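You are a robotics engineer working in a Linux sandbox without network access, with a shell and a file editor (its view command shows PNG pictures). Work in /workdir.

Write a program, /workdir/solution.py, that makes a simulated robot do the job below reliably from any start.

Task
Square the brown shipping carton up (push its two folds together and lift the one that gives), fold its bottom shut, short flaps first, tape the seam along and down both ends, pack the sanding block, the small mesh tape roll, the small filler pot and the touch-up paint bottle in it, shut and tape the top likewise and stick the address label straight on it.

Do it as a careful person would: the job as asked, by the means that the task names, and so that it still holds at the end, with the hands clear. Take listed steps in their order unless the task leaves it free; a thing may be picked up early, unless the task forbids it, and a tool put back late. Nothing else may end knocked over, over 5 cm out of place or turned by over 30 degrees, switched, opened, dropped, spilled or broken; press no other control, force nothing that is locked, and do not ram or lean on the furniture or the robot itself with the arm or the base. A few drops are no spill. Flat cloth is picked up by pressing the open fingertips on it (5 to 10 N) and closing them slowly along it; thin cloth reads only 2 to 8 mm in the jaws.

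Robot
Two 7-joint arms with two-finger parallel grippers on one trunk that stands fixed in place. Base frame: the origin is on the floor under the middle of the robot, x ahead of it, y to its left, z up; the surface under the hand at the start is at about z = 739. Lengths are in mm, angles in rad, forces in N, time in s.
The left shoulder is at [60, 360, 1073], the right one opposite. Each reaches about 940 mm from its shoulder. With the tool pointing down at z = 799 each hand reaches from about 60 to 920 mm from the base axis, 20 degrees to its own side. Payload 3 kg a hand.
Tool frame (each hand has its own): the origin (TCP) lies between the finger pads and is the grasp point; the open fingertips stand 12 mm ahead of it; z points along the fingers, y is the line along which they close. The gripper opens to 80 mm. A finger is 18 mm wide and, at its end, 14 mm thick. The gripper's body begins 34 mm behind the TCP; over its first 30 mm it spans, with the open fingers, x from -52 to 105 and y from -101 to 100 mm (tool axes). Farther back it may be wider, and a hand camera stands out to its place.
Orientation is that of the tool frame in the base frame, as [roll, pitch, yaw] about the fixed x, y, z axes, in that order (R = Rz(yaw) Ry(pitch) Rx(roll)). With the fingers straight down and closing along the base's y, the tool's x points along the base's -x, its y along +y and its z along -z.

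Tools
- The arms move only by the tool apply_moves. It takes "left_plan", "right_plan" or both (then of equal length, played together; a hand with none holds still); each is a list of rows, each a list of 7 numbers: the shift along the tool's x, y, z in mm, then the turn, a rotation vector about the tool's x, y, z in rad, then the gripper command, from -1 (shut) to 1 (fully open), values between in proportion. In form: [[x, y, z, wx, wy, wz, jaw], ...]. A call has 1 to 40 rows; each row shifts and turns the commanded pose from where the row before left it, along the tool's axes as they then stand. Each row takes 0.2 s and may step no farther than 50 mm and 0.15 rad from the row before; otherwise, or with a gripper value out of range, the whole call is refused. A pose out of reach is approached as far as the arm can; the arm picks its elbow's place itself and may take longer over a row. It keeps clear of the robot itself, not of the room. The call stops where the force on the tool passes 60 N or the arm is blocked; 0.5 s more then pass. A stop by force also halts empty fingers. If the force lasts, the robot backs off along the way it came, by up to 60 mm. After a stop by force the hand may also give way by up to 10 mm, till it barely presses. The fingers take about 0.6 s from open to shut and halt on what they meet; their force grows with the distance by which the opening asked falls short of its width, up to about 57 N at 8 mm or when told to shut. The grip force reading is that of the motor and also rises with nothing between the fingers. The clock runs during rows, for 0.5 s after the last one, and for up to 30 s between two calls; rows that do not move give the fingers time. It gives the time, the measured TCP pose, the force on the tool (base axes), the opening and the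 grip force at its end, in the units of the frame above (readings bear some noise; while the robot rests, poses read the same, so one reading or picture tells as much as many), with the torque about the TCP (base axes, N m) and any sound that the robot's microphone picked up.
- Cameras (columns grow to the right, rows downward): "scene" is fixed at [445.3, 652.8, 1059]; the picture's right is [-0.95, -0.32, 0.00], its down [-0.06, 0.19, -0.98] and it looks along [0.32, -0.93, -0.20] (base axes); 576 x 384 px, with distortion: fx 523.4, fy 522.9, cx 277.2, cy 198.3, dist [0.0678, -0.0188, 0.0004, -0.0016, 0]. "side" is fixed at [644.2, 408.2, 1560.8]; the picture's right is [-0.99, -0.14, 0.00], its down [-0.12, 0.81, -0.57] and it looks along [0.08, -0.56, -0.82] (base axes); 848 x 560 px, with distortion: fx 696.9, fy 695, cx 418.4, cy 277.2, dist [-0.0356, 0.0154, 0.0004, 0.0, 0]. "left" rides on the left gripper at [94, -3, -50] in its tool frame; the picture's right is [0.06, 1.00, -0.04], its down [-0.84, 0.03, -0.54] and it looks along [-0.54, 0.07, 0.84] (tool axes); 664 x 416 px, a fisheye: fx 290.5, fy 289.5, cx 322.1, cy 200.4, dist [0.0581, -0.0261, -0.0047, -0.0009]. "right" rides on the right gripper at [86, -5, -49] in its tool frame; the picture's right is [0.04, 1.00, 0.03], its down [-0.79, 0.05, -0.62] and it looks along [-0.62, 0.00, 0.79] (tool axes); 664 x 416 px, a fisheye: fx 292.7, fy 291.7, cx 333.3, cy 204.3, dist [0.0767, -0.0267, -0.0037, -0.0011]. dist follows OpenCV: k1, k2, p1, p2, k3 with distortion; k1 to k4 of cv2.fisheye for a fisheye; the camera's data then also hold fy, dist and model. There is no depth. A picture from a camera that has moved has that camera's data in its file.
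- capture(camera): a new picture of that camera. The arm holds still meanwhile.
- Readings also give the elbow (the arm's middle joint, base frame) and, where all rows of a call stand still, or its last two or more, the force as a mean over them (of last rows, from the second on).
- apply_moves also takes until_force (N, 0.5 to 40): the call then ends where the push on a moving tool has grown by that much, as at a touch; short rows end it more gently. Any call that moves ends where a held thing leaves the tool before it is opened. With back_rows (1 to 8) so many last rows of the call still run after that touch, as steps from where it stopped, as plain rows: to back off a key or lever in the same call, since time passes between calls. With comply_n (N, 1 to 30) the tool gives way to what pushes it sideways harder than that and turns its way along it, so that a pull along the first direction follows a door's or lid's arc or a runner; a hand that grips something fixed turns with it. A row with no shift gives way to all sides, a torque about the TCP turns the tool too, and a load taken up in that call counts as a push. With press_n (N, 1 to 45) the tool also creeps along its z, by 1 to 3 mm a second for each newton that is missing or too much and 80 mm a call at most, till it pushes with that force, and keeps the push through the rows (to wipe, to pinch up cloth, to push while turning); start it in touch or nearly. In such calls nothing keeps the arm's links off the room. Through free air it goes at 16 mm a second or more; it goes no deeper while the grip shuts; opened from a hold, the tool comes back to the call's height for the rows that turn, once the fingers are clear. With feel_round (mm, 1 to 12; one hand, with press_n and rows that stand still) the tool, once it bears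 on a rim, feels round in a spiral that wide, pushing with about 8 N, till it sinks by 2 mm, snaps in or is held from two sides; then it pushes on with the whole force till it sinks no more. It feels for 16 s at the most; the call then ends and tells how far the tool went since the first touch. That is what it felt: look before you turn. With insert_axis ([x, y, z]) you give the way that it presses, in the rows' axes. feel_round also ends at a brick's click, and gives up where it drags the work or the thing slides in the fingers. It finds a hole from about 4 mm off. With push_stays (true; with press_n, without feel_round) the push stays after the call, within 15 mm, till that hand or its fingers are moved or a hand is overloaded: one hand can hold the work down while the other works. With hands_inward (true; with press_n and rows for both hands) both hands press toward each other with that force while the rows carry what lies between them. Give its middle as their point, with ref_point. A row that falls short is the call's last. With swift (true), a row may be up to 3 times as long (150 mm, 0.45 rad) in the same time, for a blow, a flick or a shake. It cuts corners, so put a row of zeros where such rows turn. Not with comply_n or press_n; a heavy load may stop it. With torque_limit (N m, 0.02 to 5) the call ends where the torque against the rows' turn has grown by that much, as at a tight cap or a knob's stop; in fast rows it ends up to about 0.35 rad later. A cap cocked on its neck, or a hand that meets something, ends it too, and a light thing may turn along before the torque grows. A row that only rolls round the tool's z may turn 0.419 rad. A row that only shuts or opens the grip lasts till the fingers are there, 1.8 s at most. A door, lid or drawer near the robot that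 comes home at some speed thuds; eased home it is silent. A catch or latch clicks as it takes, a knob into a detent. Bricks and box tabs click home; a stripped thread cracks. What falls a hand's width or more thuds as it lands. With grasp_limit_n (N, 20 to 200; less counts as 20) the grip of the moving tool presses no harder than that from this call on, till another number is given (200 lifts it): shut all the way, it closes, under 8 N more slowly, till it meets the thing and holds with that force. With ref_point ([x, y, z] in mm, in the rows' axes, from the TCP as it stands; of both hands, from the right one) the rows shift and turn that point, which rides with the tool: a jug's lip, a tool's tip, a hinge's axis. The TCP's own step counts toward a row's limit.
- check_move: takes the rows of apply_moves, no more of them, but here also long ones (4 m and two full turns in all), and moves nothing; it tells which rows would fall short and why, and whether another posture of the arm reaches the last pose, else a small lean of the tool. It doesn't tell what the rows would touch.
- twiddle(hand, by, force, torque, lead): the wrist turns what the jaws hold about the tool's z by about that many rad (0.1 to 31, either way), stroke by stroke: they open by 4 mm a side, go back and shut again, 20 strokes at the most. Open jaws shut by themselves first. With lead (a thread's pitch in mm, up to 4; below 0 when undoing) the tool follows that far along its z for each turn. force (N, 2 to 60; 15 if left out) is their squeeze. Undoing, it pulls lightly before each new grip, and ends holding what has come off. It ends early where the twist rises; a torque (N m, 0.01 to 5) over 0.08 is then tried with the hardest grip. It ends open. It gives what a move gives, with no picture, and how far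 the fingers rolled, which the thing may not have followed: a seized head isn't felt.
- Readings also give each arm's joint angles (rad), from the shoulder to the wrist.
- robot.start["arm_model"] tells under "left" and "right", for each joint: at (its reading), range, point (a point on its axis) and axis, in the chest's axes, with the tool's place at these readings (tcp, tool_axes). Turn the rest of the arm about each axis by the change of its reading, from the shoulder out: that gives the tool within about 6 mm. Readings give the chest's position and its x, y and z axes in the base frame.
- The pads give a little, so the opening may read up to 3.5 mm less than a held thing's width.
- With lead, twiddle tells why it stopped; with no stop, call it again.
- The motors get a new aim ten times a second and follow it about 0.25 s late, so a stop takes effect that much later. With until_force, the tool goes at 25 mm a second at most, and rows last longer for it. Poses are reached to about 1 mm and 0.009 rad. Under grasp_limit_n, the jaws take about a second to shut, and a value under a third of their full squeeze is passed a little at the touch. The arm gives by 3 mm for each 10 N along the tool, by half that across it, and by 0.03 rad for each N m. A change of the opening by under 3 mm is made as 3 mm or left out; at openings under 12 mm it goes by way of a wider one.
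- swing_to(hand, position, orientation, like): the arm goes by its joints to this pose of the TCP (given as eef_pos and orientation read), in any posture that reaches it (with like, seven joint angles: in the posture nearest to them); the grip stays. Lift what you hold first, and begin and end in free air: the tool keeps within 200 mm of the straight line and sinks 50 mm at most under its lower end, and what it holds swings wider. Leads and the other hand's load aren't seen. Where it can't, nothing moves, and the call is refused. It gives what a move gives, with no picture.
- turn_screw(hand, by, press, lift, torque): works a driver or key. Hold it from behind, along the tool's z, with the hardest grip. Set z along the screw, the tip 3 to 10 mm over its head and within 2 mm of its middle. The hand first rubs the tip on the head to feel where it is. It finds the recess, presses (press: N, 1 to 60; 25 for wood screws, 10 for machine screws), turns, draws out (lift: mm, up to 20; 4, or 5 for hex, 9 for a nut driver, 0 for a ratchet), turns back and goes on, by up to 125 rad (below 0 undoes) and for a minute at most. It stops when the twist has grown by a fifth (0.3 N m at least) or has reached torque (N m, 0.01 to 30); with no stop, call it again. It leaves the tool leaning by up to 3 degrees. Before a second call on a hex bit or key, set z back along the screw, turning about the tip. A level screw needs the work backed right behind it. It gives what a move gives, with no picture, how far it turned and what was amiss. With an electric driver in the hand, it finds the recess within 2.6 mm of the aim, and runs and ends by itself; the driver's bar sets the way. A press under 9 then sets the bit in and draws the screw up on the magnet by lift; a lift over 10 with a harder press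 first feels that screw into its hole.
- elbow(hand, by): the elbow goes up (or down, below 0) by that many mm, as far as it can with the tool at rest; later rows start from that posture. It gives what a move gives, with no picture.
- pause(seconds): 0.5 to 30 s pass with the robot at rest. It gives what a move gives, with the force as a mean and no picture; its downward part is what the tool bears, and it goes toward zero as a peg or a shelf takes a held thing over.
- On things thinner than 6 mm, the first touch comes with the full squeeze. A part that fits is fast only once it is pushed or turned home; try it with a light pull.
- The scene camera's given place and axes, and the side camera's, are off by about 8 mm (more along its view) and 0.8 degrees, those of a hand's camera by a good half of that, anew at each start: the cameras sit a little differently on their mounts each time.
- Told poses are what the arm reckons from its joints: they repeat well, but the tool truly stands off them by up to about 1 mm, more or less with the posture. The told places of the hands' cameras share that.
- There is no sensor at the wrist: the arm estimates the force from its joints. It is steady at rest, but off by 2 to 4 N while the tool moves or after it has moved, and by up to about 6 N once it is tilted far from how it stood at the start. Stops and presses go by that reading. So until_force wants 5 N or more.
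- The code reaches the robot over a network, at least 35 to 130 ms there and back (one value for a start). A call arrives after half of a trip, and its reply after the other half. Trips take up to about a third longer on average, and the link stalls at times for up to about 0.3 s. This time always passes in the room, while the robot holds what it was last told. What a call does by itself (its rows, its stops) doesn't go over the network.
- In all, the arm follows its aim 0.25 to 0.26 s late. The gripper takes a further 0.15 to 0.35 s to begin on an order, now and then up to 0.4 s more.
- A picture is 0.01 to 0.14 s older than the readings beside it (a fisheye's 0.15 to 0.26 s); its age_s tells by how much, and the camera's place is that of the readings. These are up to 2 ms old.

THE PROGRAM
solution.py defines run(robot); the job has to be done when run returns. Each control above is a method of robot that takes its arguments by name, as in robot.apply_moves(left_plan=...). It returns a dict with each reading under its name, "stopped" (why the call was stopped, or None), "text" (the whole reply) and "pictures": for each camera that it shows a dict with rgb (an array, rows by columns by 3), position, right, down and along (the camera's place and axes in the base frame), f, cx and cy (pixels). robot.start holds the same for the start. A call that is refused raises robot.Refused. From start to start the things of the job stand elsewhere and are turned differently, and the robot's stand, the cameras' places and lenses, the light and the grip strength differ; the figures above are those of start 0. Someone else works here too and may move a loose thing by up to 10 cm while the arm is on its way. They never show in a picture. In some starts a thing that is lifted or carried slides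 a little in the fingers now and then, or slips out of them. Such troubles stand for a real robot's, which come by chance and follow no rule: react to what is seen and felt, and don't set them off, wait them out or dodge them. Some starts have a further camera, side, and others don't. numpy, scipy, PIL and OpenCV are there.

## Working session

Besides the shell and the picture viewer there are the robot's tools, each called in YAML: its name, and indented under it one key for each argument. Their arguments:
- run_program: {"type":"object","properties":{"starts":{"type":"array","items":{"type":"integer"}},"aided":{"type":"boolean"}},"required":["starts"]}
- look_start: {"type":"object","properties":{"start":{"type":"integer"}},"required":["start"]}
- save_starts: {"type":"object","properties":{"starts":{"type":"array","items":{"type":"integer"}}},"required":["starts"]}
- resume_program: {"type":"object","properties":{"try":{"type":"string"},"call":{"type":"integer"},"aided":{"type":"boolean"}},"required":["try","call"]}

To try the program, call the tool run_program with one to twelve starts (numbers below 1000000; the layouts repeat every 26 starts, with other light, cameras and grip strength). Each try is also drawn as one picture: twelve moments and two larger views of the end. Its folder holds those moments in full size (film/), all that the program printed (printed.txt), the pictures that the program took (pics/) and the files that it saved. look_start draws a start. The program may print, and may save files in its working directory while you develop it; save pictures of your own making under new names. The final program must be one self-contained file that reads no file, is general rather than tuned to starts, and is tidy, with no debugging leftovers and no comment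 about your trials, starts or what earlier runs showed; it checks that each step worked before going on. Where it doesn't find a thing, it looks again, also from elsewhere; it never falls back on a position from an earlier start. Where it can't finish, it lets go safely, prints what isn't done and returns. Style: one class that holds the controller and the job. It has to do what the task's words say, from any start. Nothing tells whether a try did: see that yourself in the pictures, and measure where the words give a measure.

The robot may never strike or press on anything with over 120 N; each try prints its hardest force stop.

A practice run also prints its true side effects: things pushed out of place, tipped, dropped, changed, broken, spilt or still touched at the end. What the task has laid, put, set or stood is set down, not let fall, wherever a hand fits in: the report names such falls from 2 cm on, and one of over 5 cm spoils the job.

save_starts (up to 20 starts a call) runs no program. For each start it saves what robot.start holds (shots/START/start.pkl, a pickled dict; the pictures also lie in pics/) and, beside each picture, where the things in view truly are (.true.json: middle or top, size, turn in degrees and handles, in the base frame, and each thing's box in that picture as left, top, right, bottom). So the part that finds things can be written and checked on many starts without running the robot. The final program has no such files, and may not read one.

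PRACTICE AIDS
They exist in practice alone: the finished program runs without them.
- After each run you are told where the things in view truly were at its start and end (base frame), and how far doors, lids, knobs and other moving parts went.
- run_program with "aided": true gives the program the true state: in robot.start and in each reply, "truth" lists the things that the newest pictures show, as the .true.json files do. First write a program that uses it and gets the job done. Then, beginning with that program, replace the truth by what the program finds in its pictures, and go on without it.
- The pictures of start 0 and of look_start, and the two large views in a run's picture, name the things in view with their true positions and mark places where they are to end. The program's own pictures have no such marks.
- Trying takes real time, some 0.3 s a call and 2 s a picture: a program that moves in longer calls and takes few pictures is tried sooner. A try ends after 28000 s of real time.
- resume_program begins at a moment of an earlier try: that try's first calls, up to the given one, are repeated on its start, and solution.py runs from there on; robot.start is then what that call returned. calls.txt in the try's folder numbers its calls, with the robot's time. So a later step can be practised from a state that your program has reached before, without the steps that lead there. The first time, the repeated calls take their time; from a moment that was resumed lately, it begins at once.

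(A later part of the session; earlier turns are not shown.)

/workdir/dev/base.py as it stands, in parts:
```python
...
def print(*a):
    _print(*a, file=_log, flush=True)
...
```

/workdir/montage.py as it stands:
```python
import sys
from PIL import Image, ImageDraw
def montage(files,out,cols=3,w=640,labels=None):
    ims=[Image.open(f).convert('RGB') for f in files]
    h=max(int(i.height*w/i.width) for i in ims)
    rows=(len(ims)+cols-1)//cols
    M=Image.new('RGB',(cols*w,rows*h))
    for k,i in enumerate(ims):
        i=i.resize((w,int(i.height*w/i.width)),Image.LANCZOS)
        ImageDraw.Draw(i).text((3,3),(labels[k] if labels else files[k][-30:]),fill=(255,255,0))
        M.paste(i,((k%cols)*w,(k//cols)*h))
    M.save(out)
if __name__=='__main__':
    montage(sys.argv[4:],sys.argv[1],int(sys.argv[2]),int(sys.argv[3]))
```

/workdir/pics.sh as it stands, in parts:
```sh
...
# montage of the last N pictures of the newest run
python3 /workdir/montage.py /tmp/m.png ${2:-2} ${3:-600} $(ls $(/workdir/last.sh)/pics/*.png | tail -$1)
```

```bash
cd /workdir && sed -n 760,1090p solution.py
```

```text
        self.tip(188, 248, (-22, 51), 0, 14, self.site)
        self.rim = UPRIGHT

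    # ---- folding

    def fold(self):
        self.fold_short()
        self.fold_long()

    def fold_short(self):
        """Folds both short flaps in, and leaves the right hand holding them down."""
        def point(end, right, r, t, off):
            return self.spot(right, end * (122 - r * sin(t) + (2 + off) * cos(t)), self.rim - 4.5 + r * cos(t) + (2 + off) * sin(t))

        def near(t, off=0):
            r, edge = (77, 54) if t < 60 else (63, 40)
            return pose(point(-1, -30, r, t, off), rot(UP, -15) @ self.along(-1, 5, 30), (0, edge, 12))

        def far(t, off=0):
            return pose(point(1, 45, 78, t, off), self.along(1, 3, np.interp(t, [30, 80], [12, 0])), (0, -40, 12))

        def pin(t, off=0):
            return pose(point(1, 45, 55, t, off), self.along(1, 5), (0, 12, 12))
        self.ready()
        if self.rim == UPSIDE_DOWN:
            self.locate(['far'], *HANDS)
            self.go(right=[shifted(pin(45, 15), 70 * UP), pin(45, 15)], jaw={'right': 0})
            self.go(right=[pin(t) for t in range(50, 91, 10)] + [pin(90, -5)], speed=80)
            self.locate(['far'], 'left')
            self.go(left=[shifted(near(0, 50), 60 * UP - 60 * self.u), near(0, 30)])
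            self.go(left=[near(t) for t in range(0, 91, 10)] + [near(90, -2)], speed=80)
            self.go(right=[pin(60, 5), shifted(pin(45, 15), 25 * UP)])
            self.go(right=shifted(far(35), 20 * UP), jaw={'right': 80}, wait=2)
        else:
            self.locate([], *HANDS)
            self.go([shifted(near(0, 50), 60 * UP - 60 * self.u), near(0, 20)], [shifted(far(0, 20), 50 * UP), far(0, 20)])
            self.go([near(t) for t in range(0, 41, 10)], [far(t) for t in range(0, 41, 10)], speed=80)
            self.go(left=[near(t) for t in range(50, 91, 10)] + [near(90, -2)], speed=80)
        self.go(right=[far(t) for t in range(40, 91, 10)] + [far(90, -2)], speed=80)
        self.go(left=[shifted(near(90, 10), -8 * self.v), shifted(near(90, 30), -70 * self.v),
                      pose(self.spot(-70, -160, self.rim + 125), self.along(-1, 25, 15)), self.aside(-1)])
        self.locate(['far', 'near'], 'left')

    def fold_long(self):
        """Creases both long flaps down over the short ones; they spring half open again, but keep the short ones in."""
        def folder(side, t, off):
            r, edge = (79, -9) if t < 60 else (61, 9)
            point = self.spot(side * (87 - r * sin(t) + (2 + off) * cos(t)), 0, self.rim + r * cos(t) + (2 + off) * sin(t))
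            return pose(point, self.along(side, 35 - 5 * side), (edge, 0, 12))
        self.go(left=[shifted(folder(-1, 0, 60), 40 * UP - 40 * self.v), folder(-1, 0, 30)])
        self.go(left=[folder(-1, t, -3) for t in range(0, 91, 10)] + [folder(-1, 90, -6)], speed=80)
        self.go(right=[shifted(self.aim['right'], 110 * UP), shifted(folder(1, 0, 40), 60 * UP), folder(1, 0, 25)])
        self.go(right=[folder(1, t, -3) for t in range(0, 91, 10)], speed=80)
        check(max(self.give(hand)[2] for hand in HANDS) < 15, "the long flaps don't go down")
        self.both(lambda s: [folder(s, t, 3) for t in (80, 60, 40, 20)] + [shifted(folder(s, 0, 40), 80 * UP)])

    # ---- taping

    def seal(self):
        check(self.roller is None, 'the tape gun could not be laid back')
        self.ready()
        self.fetch_gun()
        self.shut()
        self.tape()
        self.return_gun()
        self.inspect_tape()

    def over_gun(self, up, steep=0):
        """The right hand this far above its grip on the lying gun, with the gun's nose turned down by so many degrees."""
        nose, side, _ = rot(UP, self.gun[2]).T
        return pose([*self.gun[:2], self.table + 29 + up] - 70 * nose - 26 * side, rot(side, steep) @ axes(-UP, -nose))

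    def gun_pose(self, away, up, steep, right=0):
        """The right hand with the gun's roller there, this far above the rim, and its nose so many degrees down."""
        return pose(self.spot(right, away, self.rim + up), rot(self.u, -steep) @ axes(-self.u, -self.v), self.roller)

    def gun_way(self):
        """How the gun comes off the bench: with its nose down, its weight doesn't twist it in the fingers."""
        lift = [self.over_gun(up, steep) for up, steep in ((5, 0), (26, 7), (70, 20), (170, 30))]
        back = unit([*(self.shoulder['right'][:2] - self.gun[:2]), 0])
        return [shifted(T, max(self.stretch(T, 'right') - 700, 0) * back) for T in lift] + [pose(self.spot(310, 60, 260), self.across(0, -30))]

    def check_seat(self):
        """Sees that the front and the back of the gun's handle lie as deep in the hand as they were gripped."""
        numbers, _ = best_fit(self.look('right'), self.handle_edges, [[0, z, 0, z] for z in (0, 12, 24)], [5, 9, 6, 12])
        check(abs(numbers[1::2]).max() < 6, 'the tape gun has moved in the fingers')

    def fetch_gun(self):
        self.go(right=[pose(self.spot(220, -100, 330), self.across(25)), shifted(self.over_gun(180), self.elsewhere)], jaw={'right': 80})
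        views = self.look('right')
        if self.elsewhere.any():
            for x, y in ((640, -380), (760, -240)):
                self.go(right=self.lookout(x, y, 320))
                views += self.look('right')
        self.gun = self.find_gun(views)
        self.go(right=[self.over_gun(self.aim['right'][2, 3] - self.table - 40), self.over_gun(70)])
        self.confirm('tape gun', self.look('right'), self.gun_edges, self.gun, [6, 6, 3], .3)
        self.go(right=self.over_gun(48), jaw={'right': 40}, wait=2)
        check(not self.go(right=self.over_gun(0), until_force=10), "something is in the way of the tape gun's handle")
        self.go(jaw={'right': 0}, wait=3, grasp_limit_n=200)
        check(15 < self.gap('right') < 28, "the fingers missed the tape gun's handle")
        self.roller = ROLLER
        self.go(right=self.gun_way(), speed=120, turn=.45)
        self.gun = self.gun_home
        self.check_seat()
        self.go(right=self.gun_pose(120, 280 - self.rim, 45, 220), speed=120, turn=.45)

    def return_gun(self):
        self.go(right=self.gun_way()[:0:-1], speed=130, turn=.5)
        self.roller = None
        self.go(right=[self.over_gun(5), self.over_gun(0)], until_force=15)
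        self.go(jaw={'right': 40}, wait=3)
        self.go(right=self.over_gun(250))

    def shut(self):
        """Presses both long flaps down with the left fingers, which close as the flaps' edges come together."""
        def presser(up):
            return pose(self.spot(0, 10, self.rim + up), rot(UP, -35) @ self.across(0, 22), (9, 0, 12))
        self.go(left=self.aside(-1), jaw={'left': 80})
        self.locate(FLAPS, 'left')
        self.go(left=[pose(self.spot(-170, -60, self.rim + 150), self.across(-25)), presser(110), presser(70)])
        for up, jaw in ((50, 80), (42, 69), (34, 58), (23, 48), (-6, 42)):
            self.go(left=presser(up), jaw={'left': jaw}, speed=30)
        check(self.give('left')[2] < 14, "the flaps don't shut")
        self.check_seat()
        self.locate(FLAPS, 'right')

    def roll_on(self, way, inward, speed):
        """Runs the gun's roller along the way, and again more firmly if no tape is heard to come off the roll."""
        for deeper in (0, 4, 8):
            if deeper:
                self.go(right=[shifted(T, -22 * inward) for T in way[::-1]], speed=80)
            self.heard = []
            self.go(right=[shifted(T, deeper * inward) for T in way], speed=speed)
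            if 'rip' in self.heard:
                return
        check(False, "the tape doesn't stick")

    def tape(self):
        """Tapes up the far end, along the seam and down the near end, and tilts the gun's blade through the tape."""
        def steady(up):
            return pose(self.spot(-62, 0, self.rim + up), self.along(-1, 38), (9, 0, 12))

        def drift():
            return (self.at('right') - self.aim['right'])[:3] @ [*self.roller, 1]
        gun = self.gun_pose
        self.go(right=[gun(130, 70, 50, 150), gun(156, 10, 68, 40), gun(150, -46, 84)])
        self.aim['right'] = shifted(self.aim['right'], drift())
        self.roll_on([gun(124, -46, 84), gun(124, -5, 84)], -self.v, 20)
        self.roll_on([gun(125, 4, 84), gun(123, 15, 84), gun(116, 15, 84), gun(111, 9.5, 83), gun(80, 9.5, 80)], -UP, 30)
        self.roller = self.roller - [self.give('right')[2] - 4, 0, 0]
        self.go(left=[shifted(self.aim['left'], 30 * UP), shifted(steady(40), -20 * self.u)])
        self.go(left=[steady(20), steady(-6)], jaw={'left': 80}, speed=40)
        self.go(right=[gun(75, 10, 79), gun(30, 10, 70), gun(-70, 9, 42)], speed=70)
        self.aim['right'] = shifted(self.aim['right'], drift() @ self.v * self.v)
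        corner = [gun(-122 - 22 * sin(t), 1 + 8 * cos(t), 38 - t / 3) for t in (0, 30, 60, 90)]
        self.go(right=corner + [gun(-136, -7, 7), gun(-125, -10, 7)], speed=50)
        self.roll_on([gun(-125, -10, 7), gun(-125, -41, 7)], self.v, 40)
        for steep in range(49, 62, 3):
            if 'snap' not in self.heard:
                self.go(right=[gun(-124, -41, t) for t in range(14 if steep == 49 else steep, steep + 1, 7)], speed=120)
        self.go(right=shifted(self.aim['right'], -33 * self.v), speed=80)
        self.go([steady(30), shifted(steady(120), -150 * self.u)], [gun(-150, 40, 55, 100), gun(0, 100, 20, 250)])
        self.go(left=self.aside(-1))
        check('snap' in self.heard, "the tape wasn't cut")

    def inspect_tape(self):
        """Looks for the tape down the near end, along the seam and down the far end."""
        lookout = pose(self.spot(70, 150, self.rim + 100), rot(self.u, 20) @ rot(UP, 60) @ self.along(1))
        self.go(right=[pose(self.spot(220, 0, self.rim + 130), self.along(1)), lookout], jaw={'right': 80})
        near, far = self.locate(FLAPS, *HANDS)[-2:]
        self.go(right=pose(self.spot(200, 0, self.rim + 150), self.along(1)))
        tints = [self.tape_tint(view, end, -down) for view, end in ((near, -124), (far, 124)) for down in (14, 30)]
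        tints += [max(self.tape_tint(view, away, 2) for view in (near, far)) for away in range(-110, 111, 20)]
        check(min(tints) > .08, 'some of the tape is missing')

    def tape_tint(self, view, away, up):
        """How much less blue than the card beside it the tape's track shows at this place."""
        strips = [self.spot(np.arange(right, right + 20, 2)[:, None], away, self.rim + up) for right in (-60, -10, 40)]
        left, track, right = sample(view.tone, pixels(view, strips))[..., 2].mean(1)
        return (left + right) / 2 - track

    # ---- packing

    def clearance(self, T, jaw, things):
        """How far the hand at this pose keeps from these upright things."""
        parts = [(x, s * (jaw / 2 + y), z) for x in (-10, 0, 10) for s in (-1, 1) for y, z in ((0, 12), (14, 12), (21, -6), (26, -20))]
        parts += [(s * x, y, z) for s in (-1, 1) for y in range(-100, 101, 20) for x, z in ((21, -34), (32, -55), (32, -100))]
        parts += [(x, y, z) for x in (-52, 75, 108) for y in (-16, 16) for z in (-43, -85)]
        points = np.array(parts) @ T[:3, :3].T + T[:3, 3]
        least = 99
        for thing in things:
            radius = thing.width / 2 * (thing.width == thing.length)
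            beside = outside(points - thing.place, thing.yaw, [thing.width / 2 - radius, thing.length / 2 - radius]) - radius
            least = min(least, np.maximum(beside, (points - thing.place)[:, 2]).min())
        return least

    def plan_grip(self, name):
        """The most upright grip on this good that is within reach and clear of its neighbours, and the hand's lean in it."""
        thing = self.goods[name]
        others = [g for g in self.goods.values() if g is not thing] + [Thing(place=self.spot(0, 0, 190), width=248, length=178, yaw=self.yaw)]
        turns = np.arange(-100, 151, 10) if thing.width == thing.length else (thing.yaw - self.yaw) % 180 - np.array([0, 180])
        choices = sorted((abs(tilt) + .5 * abs(lean - 6) + .05 * abs(turn - 45), turn, lean, tilt)
                         for turn in turns if -110 < turn < 160 for lean in range(-12, 25, 6) for tilt in range(-18, 19, 3))
        best = np.inf, None, None
        for cost, turn, lean, tilt in choices:
            depth = min(3 if name == 'roll' else 7, thing.height - 15 - 48 * sin(abs(tilt)) - 9 * sin(abs(lean)))
            grip = pose(thing.place - depth * UP, rot(UP, turn) @ self.along(-1, lean, tilt))
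            cost += 5 * max(0, self.stretch(grip) - 708)
            if cost < best[0]:
                cost += 5 * max(0, 10 - self.clearance(grip, thing.width + 14, others))
                best = min(best, (cost, grip, lean), key=lambda choice: choice[0])
        return best[1:]

    def pick(self, name):
        """Takes a good off the tray; gives how far it hangs below the grip, and the hand's lean that holds it upright."""
        views = []
        for turn in (45, -45):
            self.go(left=self.lookout(self.tray[0] - 70 * cos(turn), self.tray[1] - 70 * sin(turn), 270, turn), jaw={'left': 80})
            views += self.look('left')
        self.goods = {other: self.find_good(other, views) for other in self.goods}
        thing, (grip, lean) = self.goods[name], self.plan_grip(name)
        above = shifted(grip, (self.table + 270 - grip[2, 3]) * UP - 20 * unit((grip[:3, 3] - self.shoulder['left']) * [1, 1, 0]))
        self.go(left=[above, shifted(grip, 50 * UP)])
        numbers = self.confirm(name, self.look('left'), thing.model, thing.numbers, [6, 6, 4, 2, 2, 2], .5)
        grip = shifted(grip, [*(numbers - thing.numbers)[:2], 0])
        self.go(left=shifted(grip, 35 * UP), jaw={'left': min(thing.width + 14, 80)}, wait=1)
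        check(not self.go(left=grip, until_force=10), f'something is in the way beside the {name}')
        self.go(jaw={'left': 0}, wait=2, grasp_limit_n=20)
        check(thing.width / 2 < self.gap('left') < thing.width + 9, f'the fingers missed the {name}')
        self.go(left=shifted(grip, 70 * UP), speed=100)
        self.locate([], 'right')
        self.go(left=[above, pose(self.spot(-88, 0, 280), self.across())])
        check(self.gap('left') > thing.width / 2, f'the {name} slipped out of the fingers')
        return grip[2, 3] - thing.place[2] + thing.height, lean

    def stow(self, name, side, away, tilt):
        """Sets a good down in the carton, the hand's camera toward that side; the block goes on top of the pot."""
        def inside(up, share=1):
            return pose(self.spot(-side * (27 + 1.1 * lean * share), away * share, up), self.along(side, lean * share, tilt * share))
        if name in self.packed:
            return
        hang, lean = self.pick(name)
        lean = np.clip(lean, 6, 6 if name == 'block' else 9)
        low = hang + 4 + (self.packed['pot'].height if name == 'block' else -.5 * min(tilt, 0))
        while tilt < -10 and self.stretch(inside(low)) > 710:
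            tilt, away = tilt + 1, away + 1
        self.packed[name] = self.goods.pop(name)
        self.go(left=[inside(260, 0), inside(135, 0), inside(115), inside(low + 22)], speed=120)
        self.go(left=inside(min(low - 6, 50)), speed=15, until_force=6)
        self.go(jaw={'left': 80 if name == 'bottle' else self.packed[name].width + 8}, wait=2)
        self.go(left=[inside(115), inside(135, 0), inside(270, 0)], speed=150)
        self.go(left=pose(self.spot(-100, 0, 290), self.across()))

    def pack(self):
        self.ready()
        self.locate([], *HANDS)
        for berth in (('roll', -1, -34, -20), ('bottle', -1, 21, 7), ('pot', 1, -3, 0), ('block', 1, -3, 0)):
            self.insist(self.stow, *berth)

    # ---- labelling

    def label(self):
        if not self.labelled():
            self.take_label()
            self.lay_label()
            check(self.labelled(), "the label didn't reach the carton")
        self.press_label()
        wanted = [*self.spot(44, 2, 0)[:2], self.yaw]
        off = self.confirm('label', self.look('right'), partial(self.label_edges, self.rim + 2), wanted, [25, 25, 12], .9) - wanted
        print(f'The label sits {np.hypot(*off[:2]):.0f} mm from the middle of the flap, turned by {abs(off[2]):.1f} degrees.')

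    def labelled(self):
        self.ready()
        return shows_paper(self.locate(FLAPS, *HANDS)[-1], self.spot(44, 15, self.rim))

    def take_label(self):
        """Pinches the end that overhangs the feeder; first slides the carton away if the hand has no room for that."""
        def taker(back, up):
            return pose(middle - (32 + back) * way + up * UP, axes(way - UP, np.cross(way, UP)), (0, 0, 12))
        views, model = [], partial(self.label_edges, FEEDER)
        for y in (-260, -420):
            self.go(right=self.lookout(750, y, 270, 0, -17))
            views += self.look('right')
        x, y, yaw = self.find('label', views, model, FEEDER, range(-60, 61, 4), [10, 10, 5])
        self.go(right=self.lookout(x - 70 * cos(yaw), y - 70 * sin(yaw), FEEDER + 100, yaw, -17))
        views = self.look('right')
        x, y, yaw = self.confirm('label', views, model, [x, y, yaw], [10, 10, 5], .9)
        middle, way = np.array([x, y, self.table + FEEDER]), rot(UP, yaw)[:, 0]
        check(shows_paper(views[0], middle), 'there is no label on the feeder')
        for shift in range(0, 161, 10):
            right, away = -shift, -min(shift / 2, (self.centre - self.edge) @ self.inward - 65)
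            if self.clearance(taker(22, 0), 30, [Thing(place=self.spot(right, away, self.rim + 2), width=248, length=178, yaw=self.yaw)]) > 8:
                break
        if shift:
            self.slide(right, away, self.rim - 1)
            self.ready()
            self.locate(FLAPS, *HANDS)
        self.go(right=[taker(40, 170), taker(24, 25)], jaw={'right': 30})
        self.confirm('label', self.look('right'), model, [x, y, yaw], [8, 8, 3], .5)
        self.go(right=[taker(24, -3), taker(0, -3), taker(-2, 14)], speed=60)
        self.go(jaw={'right': 0}, wait=3)
        check(self.gap('right') < 3, 'the fingers hold more than the label')
        self.go(right=[taker(5, 35), taker(25, 150)], speed=100)

    def lay_label(self):
        """Lays the label on the right flap, far end first, and lets go while the left hand holds that end."""
        def layer(away, up, lean=0):
            return pose(self.spot(44 + lean, away + 8, self.rim + up), self.along(1, lean, 40), (0, 0, 12))

        def holder(up):
            return pose(self.spot(19, 46, self.rim + up), rot(UP, -33) @ self.along(-1, 25, 16), (9, 0, 12))
        self.go(right=layer(-3, 130))
        self.go(shifted(holder(60), -110 * self.u), layer(-3, 90), jaw={'left': 0})
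        self.go(right=[layer(-4, 82), layer(-27, 52), layer(-37, 24)], speed=40)
        self.go(left=[holder(35), holder(-1)], speed=80)
        self.bear('left', 12)
        self.go(jaw={'right': 14}, wait=3)
        self.go(right=[layer(-54, 33, 5), layer(-74, 38, 14), layer(-88, 60, 24)], speed=40)
        self.go([holder(30), shifted(holder(90), -130 * self.u)], [layer(-88, 70, 24), layer(-60, 160, 24)])

    def press_label(self):
        def presser(away, up):
            return pose(self.spot(44, away + 8, self.rim + up), self.across(), (0, 0, 12))
        self.go(right=presser(34, 40), jaw={'right': 30})
        self.go(right=[presser(away, up) for away in (34, -4, -42) for up in (14, -2, -2, 14)], speed=60)
        self.go(right=presser(-50, 110), jaw={'right': 80})


def run(robot):
    Packer(robot).work()
```

run_program:
  starts: [19,20,21,22]

```text
start 19: the program ran to its end; ended at 865 s after 733 calls; force stops 0; side effects: none; picture: runs/084_start19/film.png
truly, at the start (base frame, mm): brown shipping carton middle [722.0, 4.0, 738.0], turned -83.0 degrees; sanding block middle [776.0, 405.0, 755.0], turned -63.0 degrees; brown shipping carton inside top [678.0, -1.0, 825.0], turned -83.0 degrees; small mesh tape roll middle [651.0, 426.0, 768.0], turned 174.0 degrees; small filler pot middle [631.0, 309.0, 768.0], turned -177.0 degrees; touch-up paint bottle middle [807.0, 314.0, 772.0], turned 88.0 degrees; address label middle [922.0, -178.0, 812.0], turned -82.0 degrees; brown shipping carton back bottom flap middle [648.0, -175.0, 748.0], turned to 0.0 degrees (shut 90.0, open 0.0); brown shipping carton right bottom flap middle [656.0, -210.0, 741.0], turned to -0.0 degrees (shut 90.0, open 0.0); brown shipping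 carton front bottom flap middle [629.0, -7.0, 738.0], turned to 0.0 degrees (shut 90.0, open 0.0); brown shipping carton left bottom flap middle [629.0, 29.0, 745.0], turned to 0.0 degrees (shut 90.0, open 0.0); brown shipping carton back wall middle [742.0, -165.0, 748.0], turned to 178.0 degrees (shut 90.0, open 0.0); brown shipping carton right wall middle [746.0, -200.0, 741.0], turned to 2.0 degrees (shut 90.0, open 0.0); brown shipping carton left wall middle [718.0, 39.0, 745.0], turned to 2.0 degrees (shut 90.0, open 0.0); brown shipping carton back top flap middle [835.0, -154.0, 748.0], turned to 0.0 degrees (shut 90.0, open 0.0); touch-up goods board middle [730.0, 378.0, 743.0], turned 93.0 degrees
truly, at the end (base frame, mm): brown shipping carton middle [642.0, 42.0, 789.0], turned -11.0 degrees; sanding block middle [631.0, -9.0, 807.0], turned -11.0 degrees; brown shipping carton inside top [626.0, -43.0, 745.0], turned -11.0 degrees; small mesh tape roll middle [566.0, -63.0, 770.0], turned 126.0 degrees; small filler pot middle [634.0, -4.0, 765.0], turned -37.0 degrees; touch-up paint bottle middle [647.0, -79.0, 772.0], turned 48.0 degrees; address label middle [622.0, -86.0, 842.0], turned -101.0 degrees; brown shipping carton back top flap middle [623.0, -87.0, 840.0], turned to 90.2 degrees (shut 90.0, open 0.0); brown shipping carton left top flap middle [552.0, -27.0, 836.0], turned to 90.0 degrees (shut 90.0, open 0.0); brown shipping carton front top flap middle [634.0, 0.0, 840.0], turned to 90.2 degrees (shut 90.0, open 0.0); brown shipping carton right top flap middle [706.0, -60.0, 836.0], turned to 90.0 degrees (shut 90.0, open 0.0); brown shipping carton back wall middle [615.0, -129.0, 789.0], turned to 92.2 degrees (shut 90.0, open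 0.0); brown shipping carton left wall middle [509.0, -20.0, 789.0], turned to 87.8 degrees (shut 90.0, open 0.0); brown shipping carton back bottom flap middle [623.0, -87.0, 738.0], turned to 90.0 degrees (shut 90.0, open 0.0); brown shipping carton left bottom flap middle [552.0, -27.0, 742.0], turned to 89.7 degrees (shut 90.0, open 0.0); brown shipping carton right wall middle [748.0, -67.0, 789.0], turned to 87.8 degrees (shut 90.0, open 0.0)
truly, parts that move: brown shipping carton back bottom flap turns from 90 (shut) to 0 (open) degrees: 0 at the start, -0.1 to 90.3 on the way, 90 at the end; brown shipping carton right bottom flap turns from 90 (shut) to 0 (open) degrees: -0 at the start, -0 to 92.2 on the way, 89.7 at the end; brown shipping carton front bottom flap turns from 90 (shut) to 0 (open) degrees: 0 at the start, -3.8 to 90.3 on the way, 90 at the end; brown shipping carton left bottom flap turns from 90 (shut) to 0 (open) degrees: 0 at the start, 0 to 96.1 on the way, 89.7 at the end; brown shipping carton back wall turns from 90 (shut) to 0 (open) degrees: 178 at the start, 89.7 to 178 on the way, 92.2 at the end; brown shipping carton right wall turns from 90 (shut) to 0 (open) degrees: 2 at the start, 2 to 90.3 on the way, 87.8 at the end; brown shipping carton left wall turns from 90 (shut) to 0 (open) degrees: 2 at the start, 2 to 90.3 on the way, 87.8 at the end; brown shipping carton back top flap turns from 90 (shut) to 0 (open) degrees: 0 at the start, -0.2 to 90.3 on the way, 90.2 at the end
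Trying again: some of the tape is missing.
Trying again: the tape gun has moved in the fingers.
The label sits 2 mm from the middle of the flap, turned by 0.1 degrees.
The carton is packed, taped and labelled.

start 20: the program ran to its end; ended at 715 s after 546 calls; force stops 0; side effects: none; picture: runs/084_start20/film.png
truly, at the start (base frame, mm): brown shipping carton middle [716.0, -110.0, 740.0], turned -94.0 degrees; sanding block middle [675.0, 138.0, 759.0], turned -49.0 degrees; brown shipping carton inside top [671.0, -107.0, 827.0], turned -94.0 degrees; small mesh tape roll middle [681.0, 281.0, 770.0], turned 29.0 degrees; small filler pot middle [601.0, 164.0, 769.0], turned 22.0 degrees; touch-up paint bottle middle [749.0, 255.0, 774.0], turned 47.0 degrees; address label middle [938.0, -270.0, 814.0], turned -82.0 degrees; brown shipping carton back bottom flap middle [609.0, -273.0, 750.0], turned to 0.0 degrees (shut 90.0, open 0.0); brown shipping carton front bottom flap middle [622.0, -103.0, 740.0], turned to 0.0 degrees (shut 90.0, open 0.0); brown shipping carton left bottom flap middle [629.0, -68.0, 747.0], turned to 0.0 degrees (shut 90.0, open 0.0); touch-up goods board middle [681.0, 215.0, 745.0], turned -32.0 degrees; brown shipping carton right bottom flap middle [611.0, -308.0, 743.0], turned to -0.0 degrees (shut 90.0, open 0.0); brown shipping carton back wall middle [703.0, -280.0, 750.0], turned to 178.0 degrees (shut 90.0, open 0.0); brown shipping carton left wall middle [718.0, -75.0, 747.0], turned to 2.0 degrees (shut 90.0, open 0.0); brown shipping carton right wall middle [700.0, -315.0, 743.0], turned to 2.0 degrees (shut 90.0, open 0.0); brown shipping carton back top flap middle [797.0,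 -287.0, 750.0], turned to 0.0 degrees (shut 90.0, open 0.0)
truly, at the end (base frame, mm): brown shipping carton middle [660.0, -37.0, 791.0], turned -12.0 degrees; sanding block middle [650.0, -89.0, 805.0], turned 169.0 degrees; brown shipping carton inside top [642.0, -122.0, 746.0], turned -12.0 degrees; small mesh tape roll middle [581.0, -143.0, 771.0], turned -15.0 degrees; small filler pot middle [651.0, -88.0, 767.0], turned 161.0 degrees; touch-up paint bottle middle [663.0, -160.0, 774.0], turned 4.0 degrees; address label middle [638.0, -165.0, 843.0], turned -102.0 degrees; brown shipping carton back top flap middle [640.0, -166.0, 841.0], turned to 90.2 degrees (shut 90.0, open 0.0); brown shipping carton left top flap middle [569.0, -105.0, 838.0], turned to 90.0 degrees (shut 90.0, open 0.0); brown shipping carton front top flap middle [651.0, -80.0, 841.0], turned to 90.2 degrees (shut 90.0, open 0.0); brown shipping carton right top flap middle [722.0, -140.0, 838.0], turned to 90.0 degrees (shut 90.0, open 0.0); brown shipping carton back wall middle [631.0, -209.0, 791.0], turned to 92.3 degrees (shut 90.0, open 0.0); brown shipping carton left wall middle [526.0, -98.0, 791.0], turned to 87.7 degrees (shut 90.0, open 0.0); brown shipping carton left bottom flap middle [569.0, -105.0, 744.0], turned to 89.7 degrees (shut 90.0, open 0.0); brown shipping carton back bottom flap middle [640.0, -166.0, 740.0], turned to 90.0 degrees (shut 90.0, open 0.0); brown shipping carton right wall middle [765.0, -148.0, 791.0], turned to 87.7 degrees (shut 90.0, open 0.0)
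truly, parts that move: brown shipping carton back bottom flap turns from 90 (shut) to 0 (open) degrees: 0 at the start, -0.2 to 90.3 on the way, 90 at the end; brown shipping carton front bottom flap turns from 90 (shut) to 0 (open) degrees: 0 at the start, -3.9 to 90.4 on the way, 90 at the end; brown shipping carton left bottom flap turns from 90 (shut) to 0 (open) degrees: 0 at the start, 0 to 96.6 on the way, 89.7 at the end; brown shipping carton right bottom flap turns from 90 (shut) to 0 (open) degrees: -0 at the start, -0 to 92.9 on the way, 89.7 at the end; brown shipping carton back wall turns from 90 (shut) to 0 (open) degrees: 178 at the start, 89.2 to 178 on the way, 92.3 at the end; brown shipping carton left wall turns from 90 (shut) to 0 (open) degrees: 2 at the start, 2 to 90.8 on the way, 87.7 at the end; brown shipping carton right wall turns from 90 (shut) to 0 (open) degrees: 2 at the start, 2 to 90.8 on the way, 87.7 at the end; brown shipping carton back top flap turns from 90 (shut) to 0 (open) degrees: 0 at the start, 0 to 90.3 on the way, 90.2 at the end
The label sits 1 mm from the middle of the flap, turned by 0.6 degrees.
The carton is packed, taped and labelled.

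start 21: the program ran to its end; ended at 698 s after 563 calls; force stops 0; side effects: none; picture: runs/084_start21/film.png
truly, at the start (base frame, mm): brown shipping carton middle [740.0, -149.0, 748.0], turned -97.0 degrees; sanding block middle [682.0, 168.0, 764.0], turned 70.0 degrees; brown shipping carton inside top [696.0, -144.0, 835.0], turned -97.0 degrees; small mesh tape roll middle [691.0, 239.0, 777.0], turned 136.0 degrees; small filler pot middle [862.0, 217.0, 778.0], turned -11.0 degrees; touch-up paint bottle middle [837.0, 111.0, 784.0], turned -83.0 degrees; address label middle [938.0, -299.0, 821.0], turned -108.0 degrees; brown shipping carton back bottom flap middle [627.0, -306.0, 758.0], turned to 0.0 degrees (shut 90.0, open 0.0); brown shipping carton right bottom flap middle [626.0, -342.0, 751.0], turned to -0.0 degrees (shut 90.0, open 0.0); brown shipping carton back wall middle [720.0, -318.0, 758.0], turned to 178.0 degrees (shut 90.0, open 0.0); brown shipping carton front bottom flap middle [647.0, -138.0, 748.0], turned to 0.0 degrees (shut 90.0, open 0.0); brown shipping carton left bottom flap middle [655.0, -103.0, 755.0], turned to 0.0 degrees (shut 90.0, open 0.0); touch-up goods board middle [756.0, 184.0, 752.0], turned -103.0 degrees; brown shipping carton left wall middle [745.0, -114.0, 755.0], turned to 2.0 degrees (shut 90.0, open 0.0); brown shipping carton back top flap middle [813.0, -329.0, 758.0], turned to 0.0 degrees (shut 90.0, open 0.0); brown shipping carton front top flap middle [834.0, -160.0, 748.0], turned to 0.0 degrees (shut 90.0, open 0.0)
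truly, at the end (base frame, mm): brown shipping carton middle [655.0, -24.0, 798.0], turned -11.0 degrees; sanding block middle [643.0, -73.0, 819.0], turned 169.0 degrees; brown shipping carton inside top [638.0, -109.0, 754.0], turned -11.0 degrees; small mesh tape roll middle [574.0, -128.0, 778.0], turned 101.0 degrees; small filler pot middle [645.0, -72.0, 776.0], turned 129.0 degrees; touch-up paint bottle middle [660.0, -145.0, 784.0], turned -121.0 degrees; address label middle [635.0, -152.0, 851.0], turned -102.0 degrees; brown shipping carton back top flap middle [635.0, -153.0, 849.0], turned to 90.2 degrees (shut 90.0, open 0.0); brown shipping carton left top flap middle [564.0, -93.0, 845.0], turned to 90.0 degrees (shut 90.0, open 0.0); brown shipping carton front top flap middle [647.0, -66.0, 849.0], turned to 90.2 degrees (shut 90.0, open 0.0); brown shipping carton back wall middle [627.0, -195.0, 798.0], turned to 91.8 degrees (shut 90.0, open 0.0); brown shipping carton left wall middle [521.0, -86.0, 798.0], turned to 88.2 degrees (shut 90.0, open 0.0); brown shipping carton left bottom flap middle [564.0, -93.0, 752.0], turned to 89.7 degrees (shut 90.0, open 0.0); brown shipping carton back bottom flap middle [635.0, -153.0, 748.0], turned to 90.0 degrees (shut 90.0, open 0.0); brown shipping carton right wall middle [760.0, -133.0, 798.0], turned to 88.2 degrees (shut 90.0, open 0.0); brown shipping carton front bottom flap middle [647.0, -66.0, 748.0], turned to 90.0 degrees (shut 90.0, open 0.0)
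truly, parts that move: brown shipping carton back bottom flap turns from 90 (shut) to 0 (open) degrees: 0 at the start, -0.2 to 90.3 on the way, 90 at the end; brown shipping carton right bottom flap turns from 90 (shut) to 0 (open) degrees: -0 at the start, -0 to 92.8 on the way, 89.7 at the end; brown shipping carton back wall turns from 90 (shut) to 0 (open) degrees: 178 at the start, 90.1 to 178 on the way, 91.8 at the end; brown shipping carton front bottom flap turns from 90 (shut) to 0 (open) degrees: 0 at the start, -3.9 to 90.3 on the way, 90 at the end; brown shipping carton left bottom flap turns from 90 (shut) to 0 (open) degrees: 0 at the start, 0 to 96.2 on the way, 89.7 at the end; brown shipping carton left wall turns from 90 (shut) to 0 (open) degrees: 2 at the start, 2 to 89.9 on the way, 88.2 at the end; brown shipping carton back top flap turns from 90 (shut) to 0 (open) degrees: 0 at the start, 0 to 90.3 on the way, 90.2 at the end; brown shipping carton front top flap turns from 90 (shut) to 0 (open) degrees: 0 at the start, 0 to 90.3 on the way, 90.2 at the end
The label sits 1 mm from the middle of the flap, turned by 0.5 degrees.
The carton is packed, taped and labelled.

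start 22: the program ran to its end; ended at 690 s after 570 calls; force stops 0; side effects: none; picture: runs/084_start22/film.png
truly, at the start (base frame, mm): brown shipping carton middle [712.0, 29.0, 741.0], turned -107.0 degrees; sanding block middle [842.0, 295.0, 757.0], turned -114.0 degrees; brown shipping carton inside top [669.0, 42.0, 828.0], turned -107.0 degrees; small mesh tape roll middle [814.0, 224.0, 768.0], turned -129.0 degrees; small filler pot middle [696.0, 340.0, 772.0], turned 12.0 degrees; touch-up paint bottle middle [680.0, 246.0, 776.0], turned 91.0 degrees; address label middle [919.0, -196.0, 814.0], turned -94.0 degrees; brown shipping carton back bottom flap middle [573.0, -107.0, 751.0], turned to 0.0 degrees (shut 90.0, open 0.0); brown shipping carton right bottom flap middle [567.0, -141.0, 744.0], turned to -0.0 degrees (shut 90.0, open 0.0); brown shipping carton back wall middle [663.0, -134.0, 751.0], turned to 178.0 degrees (shut 90.0, open 0.0); touch-up goods board middle [763.0, 269.0, 745.0], turned 74.0 degrees; brown shipping carton back top flap middle [753.0, -161.0, 751.0], turned to 0.0 degrees (shut 90.0, open 0.0); brown shipping carton right top flap middle [739.0, -193.0, 744.0], turned to -0.0 degrees (shut 90.0, open 0.0); brown shipping carton front bottom flap middle [622.0, 56.0, 741.0], turned to 0.0 degrees (shut 90.0, open 0.0); brown shipping carton left bottom flap middle [636.0, 88.0, 748.0], turned to 0.0 degrees (shut 90.0, open 0.0); red tape gun middle [752.0, -389.0, 768.0], turned 47.0 degrees
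truly, at the end (base frame, mm): brown shipping carton middle [634.0, 50.0, 791.0], turned -8.0 degrees; sanding block middle [625.0, 0.0, 810.0], turned -8.0 degrees; brown shipping carton inside top [622.0, -36.0, 747.0], turned -8.0 degrees; small mesh tape roll middle [565.0, -63.0, 770.0], turned -145.0 degrees; small filler pot middle [627.0, 1.0, 770.0], turned 155.0 degrees; touch-up paint bottle middle [630.0, -94.0, 774.0], turned 46.0 degrees; address label middle [618.0, -78.0, 844.0], turned -98.0 degrees; brown shipping carton back top flap middle [621.0, -80.0, 842.0], turned to 90.2 degrees (shut 90.0, open 0.0); brown shipping carton left top flap middle [547.0, -24.0, 838.0], turned to 89.9 degrees (shut 90.0, open 0.0); brown shipping carton front top flap middle [628.0, 8.0, 842.0], turned to 90.2 degrees (shut 90.0, open 0.0); brown shipping carton right top flap middle [702.0, -49.0, 838.0], turned to 89.9 degrees (shut 90.0, open 0.0); brown shipping carton back wall middle [615.0, -122.0, 792.0], turned to 92.0 degrees (shut 90.0, open 0.0); brown shipping carton left wall middle [504.0, -19.0, 792.0], turned to 88.0 degrees (shut 90.0, open 0.0); brown shipping carton left bottom flap middle [547.0, -24.0, 745.0], turned to 89.7 degrees (shut 90.0, open 0.0); brown shipping carton back bottom flap middle [621.0, -80.0, 741.0], turned to 90.0 degrees (shut 90.0, open 0.0); brown shipping carton right wall middle [745.0, -53.0, 792.0], turned to 88.0 degrees (shut 90.0, open 0.0)
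truly, parts that move: brown shipping carton back bottom flap turns from 90 (shut) to 0 (open) degrees: 0 at the start, -0.1 to 90.3 on the way, 90 at the end; brown shipping carton right bottom flap turns from 90 (shut) to 0 (open) degrees: -0 at the start, -0 to 93 on the way, 89.7 at the end; brown shipping carton back wall turns from 90 (shut) to 0 (open) degrees: 178 at the start, 89 to 178 on the way, 92 at the end; brown shipping carton back top flap turns from 90 (shut) to 0 (open) degrees: 0 at the start, 0 to 90.3 on the way, 90.2 at the end; brown shipping carton right top flap turns from 90 (shut) to 0 (open) degrees: -0 at the start, -0 to 90.9 on the way, 89.9 at the end; brown shipping carton front bottom flap turns from 90 (shut) to 0 (open) degrees: 0 at the start, -5.1 to 90.3 on the way, 90 at the end; brown shipping carton left bottom flap turns from 90 (shut) to 0 (open) degrees: 0 at the start, 0 to 95.9 on the way, 89.7 at the end; brown shipping carton left wall turns from 90 (shut) to 0 (open) degrees: 2 at the start, 2 to 91 on the way, 88 at the end
The label sits 2 mm from the middle of the flap, turned by 0.7 degrees.
The carton is packed, taped and labelled.
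```

View /workdir/runs/084_start19/film.png

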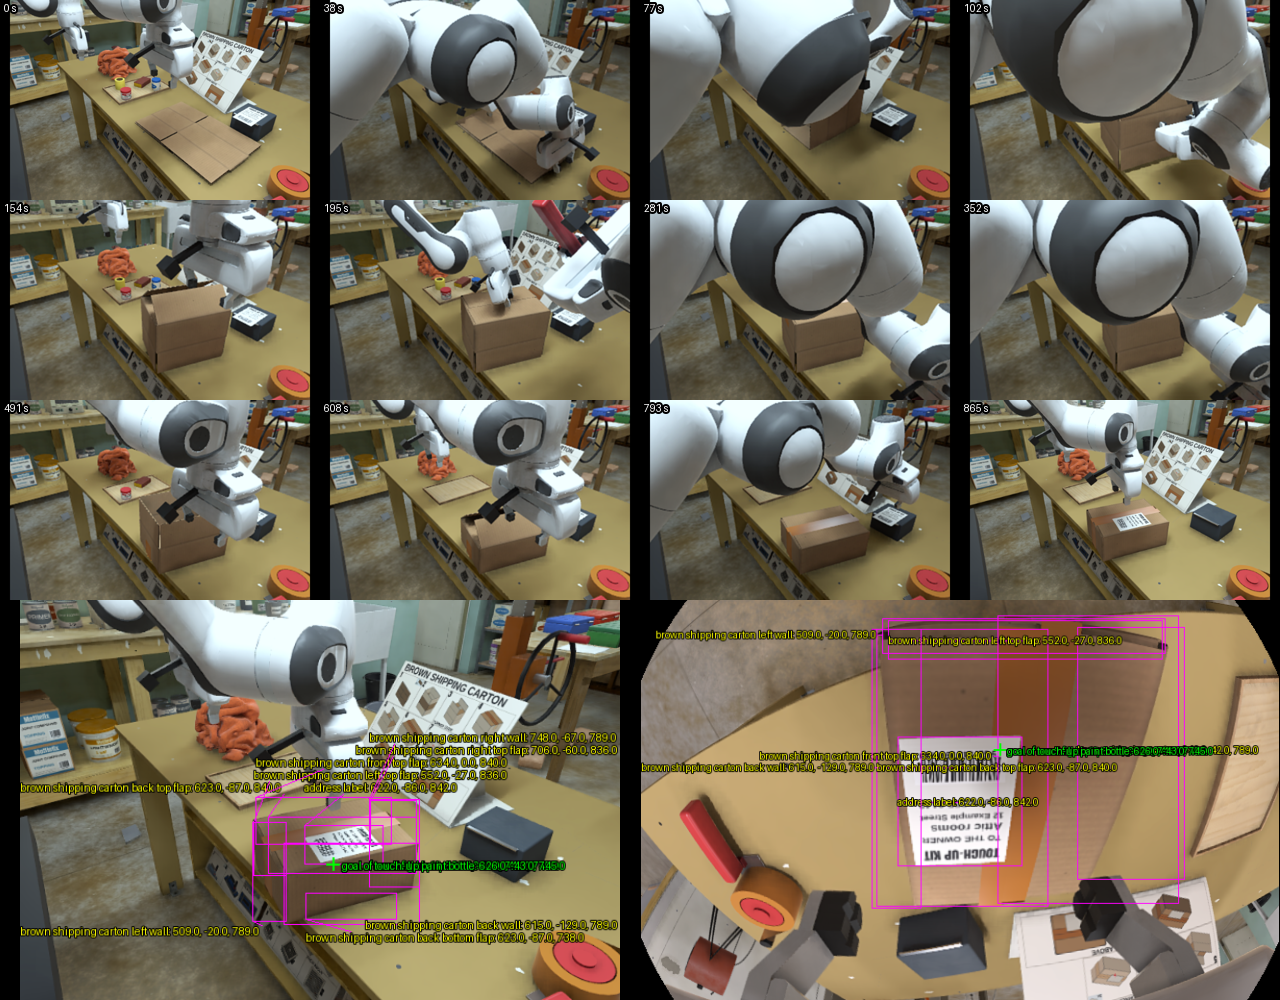

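```bash
cd /workdir && ls runs/084_start19 runs/084_start19/film; ls runs/084_start19/pics | grep png | tr '\n' ' '; echo; head -30 runs/084_start19/calls.txt
```

```text
runs/084_start19:
calls.txt
film
film.png
pics
printed.txt
solution.py

runs/084_start19/film:
00_0s.png
01_38s.png
02_77s.png
03_102s.png
04_154s.png
05_195s.png
06_281s.png
07_352s.png
08_491s.png
09_608s.png
10_793s.png
11_865s.png
000_left.png 000_right.png 000_scene.png 000_side.png 004_left.png 005_right.png 010_left.png 011_right.png 016_left.png 017_right.png 021_left.png 022_right.png 027_left.png 028_right.png 112_left.png 113_right.png 120_left.png 136_left.png 156_right.png 161_right.png 172_right.png 178_left.png 193_right.png 196_right.png 235_left.png 236_right.png 255_right.png 259_right.png 263_right.png 267_right.png 278_right.png 284_left.png 299_right.png 301_right.png 340_left.png 341_right.png 348_left.png 349_right.png 379_left.png 380_right.png 384_left.png 388_left.png 393_left.png 403_right.png 420_left.png 424_left.png 428_left.png 439_right.png 456_left.png 460_left.png 464_left.png 474_right.png 491_left.png 495_left.png 499_left.png 510_right.png 526_left.png 527_right.png 540_left.png 559_right.png 563_right.png 573_right.png 579_left.png 594_right.png 620_right.png 624_right.png 628_right.png 632_right.png 642_right.png 648_left.png 663_right.png 665_right.png 702_left.png 703_right.png 710_left.png 711_right.png 715_right.png 719_right.png 724_right.png 742_left.png 743_right.png 747_right.png 774_left.png 775_right.png 783_right.png 
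1 0.1 s check_move
2 2.8 s apply_moves
3 3.8 s pause
4 3.8 s capture
5 3.9 s capture
6 4.0 s check_move
7 6.2 s apply_moves
8 7.3 s pause
9 7.3 s capture
10 7.4 s capture
11 7.5 s check_move
12 11.6 s apply_moves
13 12.6 s pause
14 12.7 s capture
15 12.8 s capture
16 12.9 s check_move
17 15.0 s apply_moves
18 16.1 s pause
19 16.1 s capture
20 16.2 s capture
21 30.1 s check_move
22 33.4 s apply_moves
23 34.4 s pause
24 34.5 s capture
25 34.5 s capture
26 34.7 s check_move
27 38.1 s apply_moves
28 38.2 s check_move
29 39.9 s apply_moves
30 39.9 s check_move
```

```bash
cd /workdir && P=runs/084_start19/pics; python3 montage.py /tmp/m.png 2 664 $P/235_left.png $P/236_right.png $P/340_left.png $P/341_right.png $P/702_left.png $P/703_right.png; sed -n 190,240p runs/084_start19/calls.txt | grep -v check_move | tr '\n' ';'
```

```text
190 222.7 s apply_moves;192 223.9 s apply_moves;194 226.9 s apply_moves;196 230.1 s apply_moves;198 236.4 s apply_moves;200 238.1 s apply_moves;202 240.2 s apply_moves;204 242.0 s apply_moves;206 247.0 s apply_moves;207 248.0 s pause;208 248.1 s capture;209 248.2 s capture;211 250.8 s apply_moves;213 252.2 s apply_moves;215 254.1 s apply_moves;217 255.5 s apply_moves;219 256.5 s apply_moves;221 259.2 s apply_moves;222 261.4 s swing_to;224 263.8 s apply_moves;225 264.8 s pause;226 264.8 s capture;228 267.0 s apply_moves;229 268.1 s pause;230 268.1 s capture;232 270.3 s apply_moves;233 271.3 s pause;234 271.4 s capture;236 275.8 s apply_moves;237 276.9 s pause;238 276.9 s capture;240 278.2 s apply_moves;
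```

View /tmp/m.png

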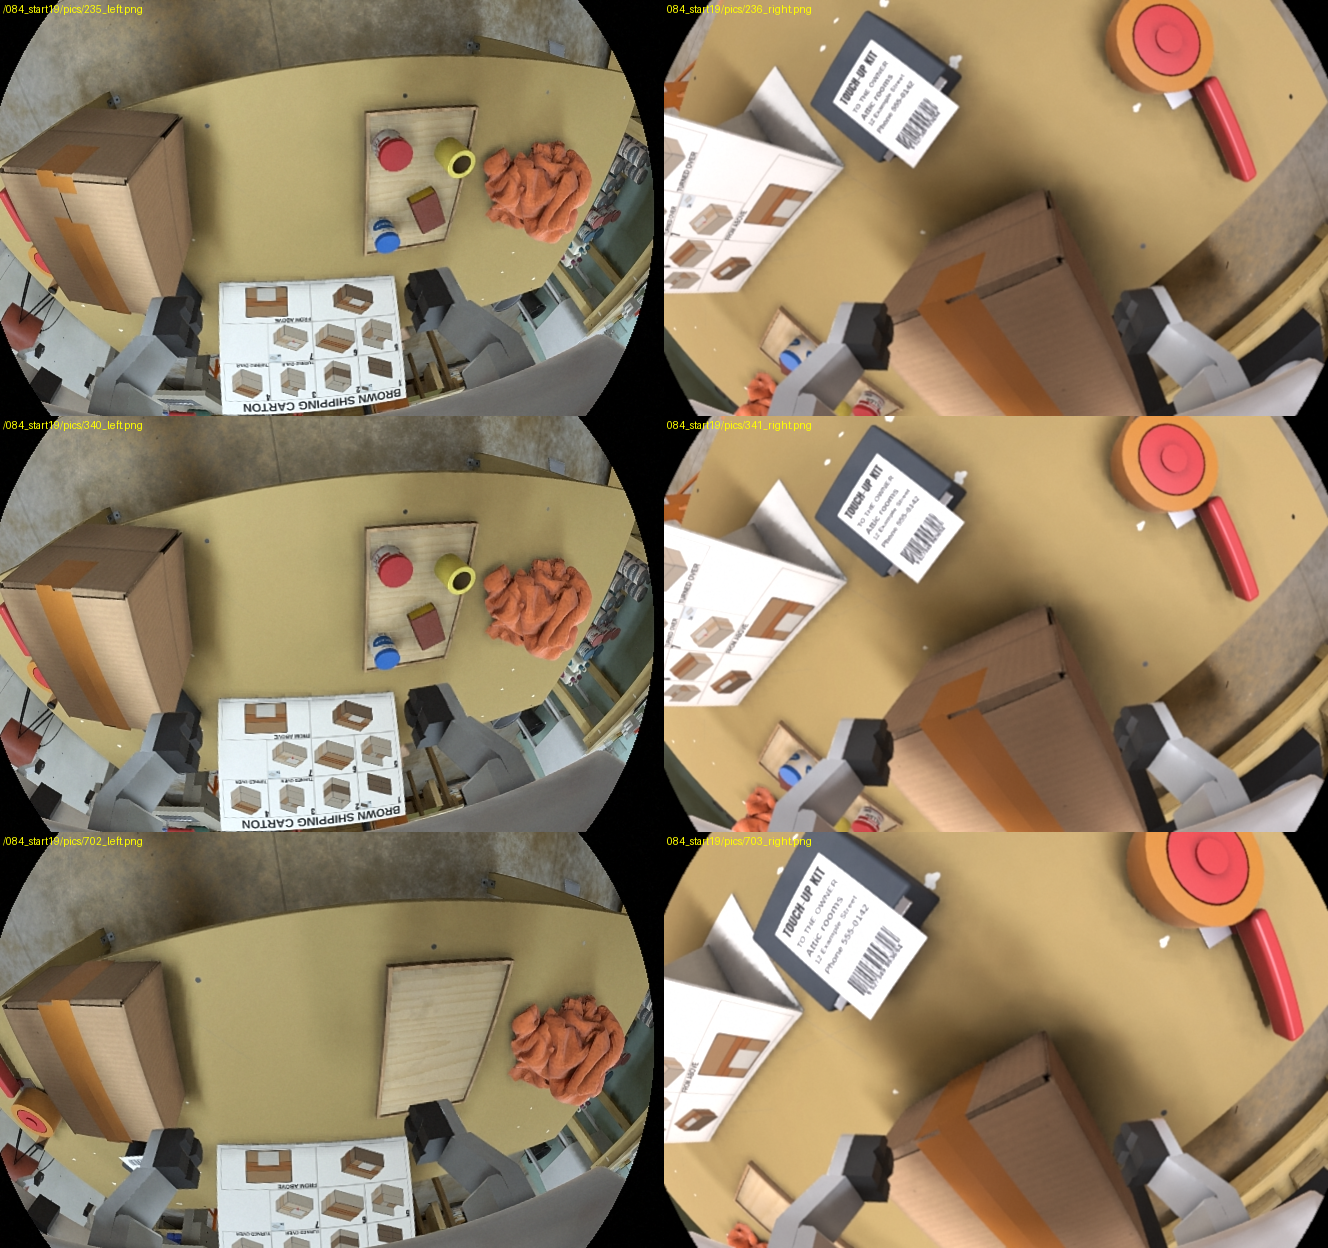

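```bash
cd /workdir && cat > dev/verify.py <<'EOF'
"""verify.py RUNGLOB -> /tmp/m.png: per try the tape inspections (bottom, top) and the last picture."""
import sys, glob, os, re
import numpy as np, cv2
rows = []
for d in sorted(glob.glob('/workdir/runs/' + sys.argv[1])):
    pics = sorted(os.path.basename(p) for p in glob.glob(d + '/pics/*.png') if not os.path.basename(p).startswith('000'))
    pics.sort(key=lambda p: int(p.split('_')[0]))
    n = [int(p.split('_')[0]) for p in pics]
    found = []
    for i in range(2, len(pics) - 1):
        if 'left' in pics[i] and 'right' in pics[i + 1] and n[i + 1] == n[i] + 1 and 'right' in pics[i - 1] and 'right' in pics[i - 2] and n[i] - n[i - 1] > 30 and n[i - 1] - n[i - 2] < 5:
            found.append(i)
    print(os.path.basename(d), [pics[i] for i in found])
    mid = next((i for i in range(len(pics) - 2) if all('left' in p for p in pics[i:i + 3]) and found and i > found[0]), len(pics))
    use = [i for i in found if i < mid][-1:] + [i for i in found if i > mid][-1:]
    tiles = []
    for i in use:
        a = cv2.imread(f'{d}/pics/{pics[i]}')[70:350, 0:230]
        b = cv2.imread(f'{d}/pics/{pics[i + 1]}')[136:416, 200:480]
        tiles += [a, b]
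    while len(tiles) < 4:
        tiles += [np.zeros((280, 230, 3), np.uint8), np.zeros((280, 280, 3), np.uint8)]
    tiles.append(cv2.resize(cv2.imread(f'{d}/pics/{pics[-1]}')[0:360, 200:600], (311, 280)))
    row = np.hstack(tiles).copy()
    cv2.putText(row, os.path.basename(d), (4, 14), 0, .5, (0, 255, 255), 1)
    rows.append(row)
cv2.imwrite('/tmp/m.png', np.vstack(rows))
EOF
python3 dev/verify.py '084*'
```

```text
084_start19 ['235_left.png', '340_left.png', '702_left.png']
084_start20 ['234_left.png', '531_left.png']
084_start21 ['236_left.png', '533_left.png']
084_start22 ['238_left.png', '535_left.png']
```

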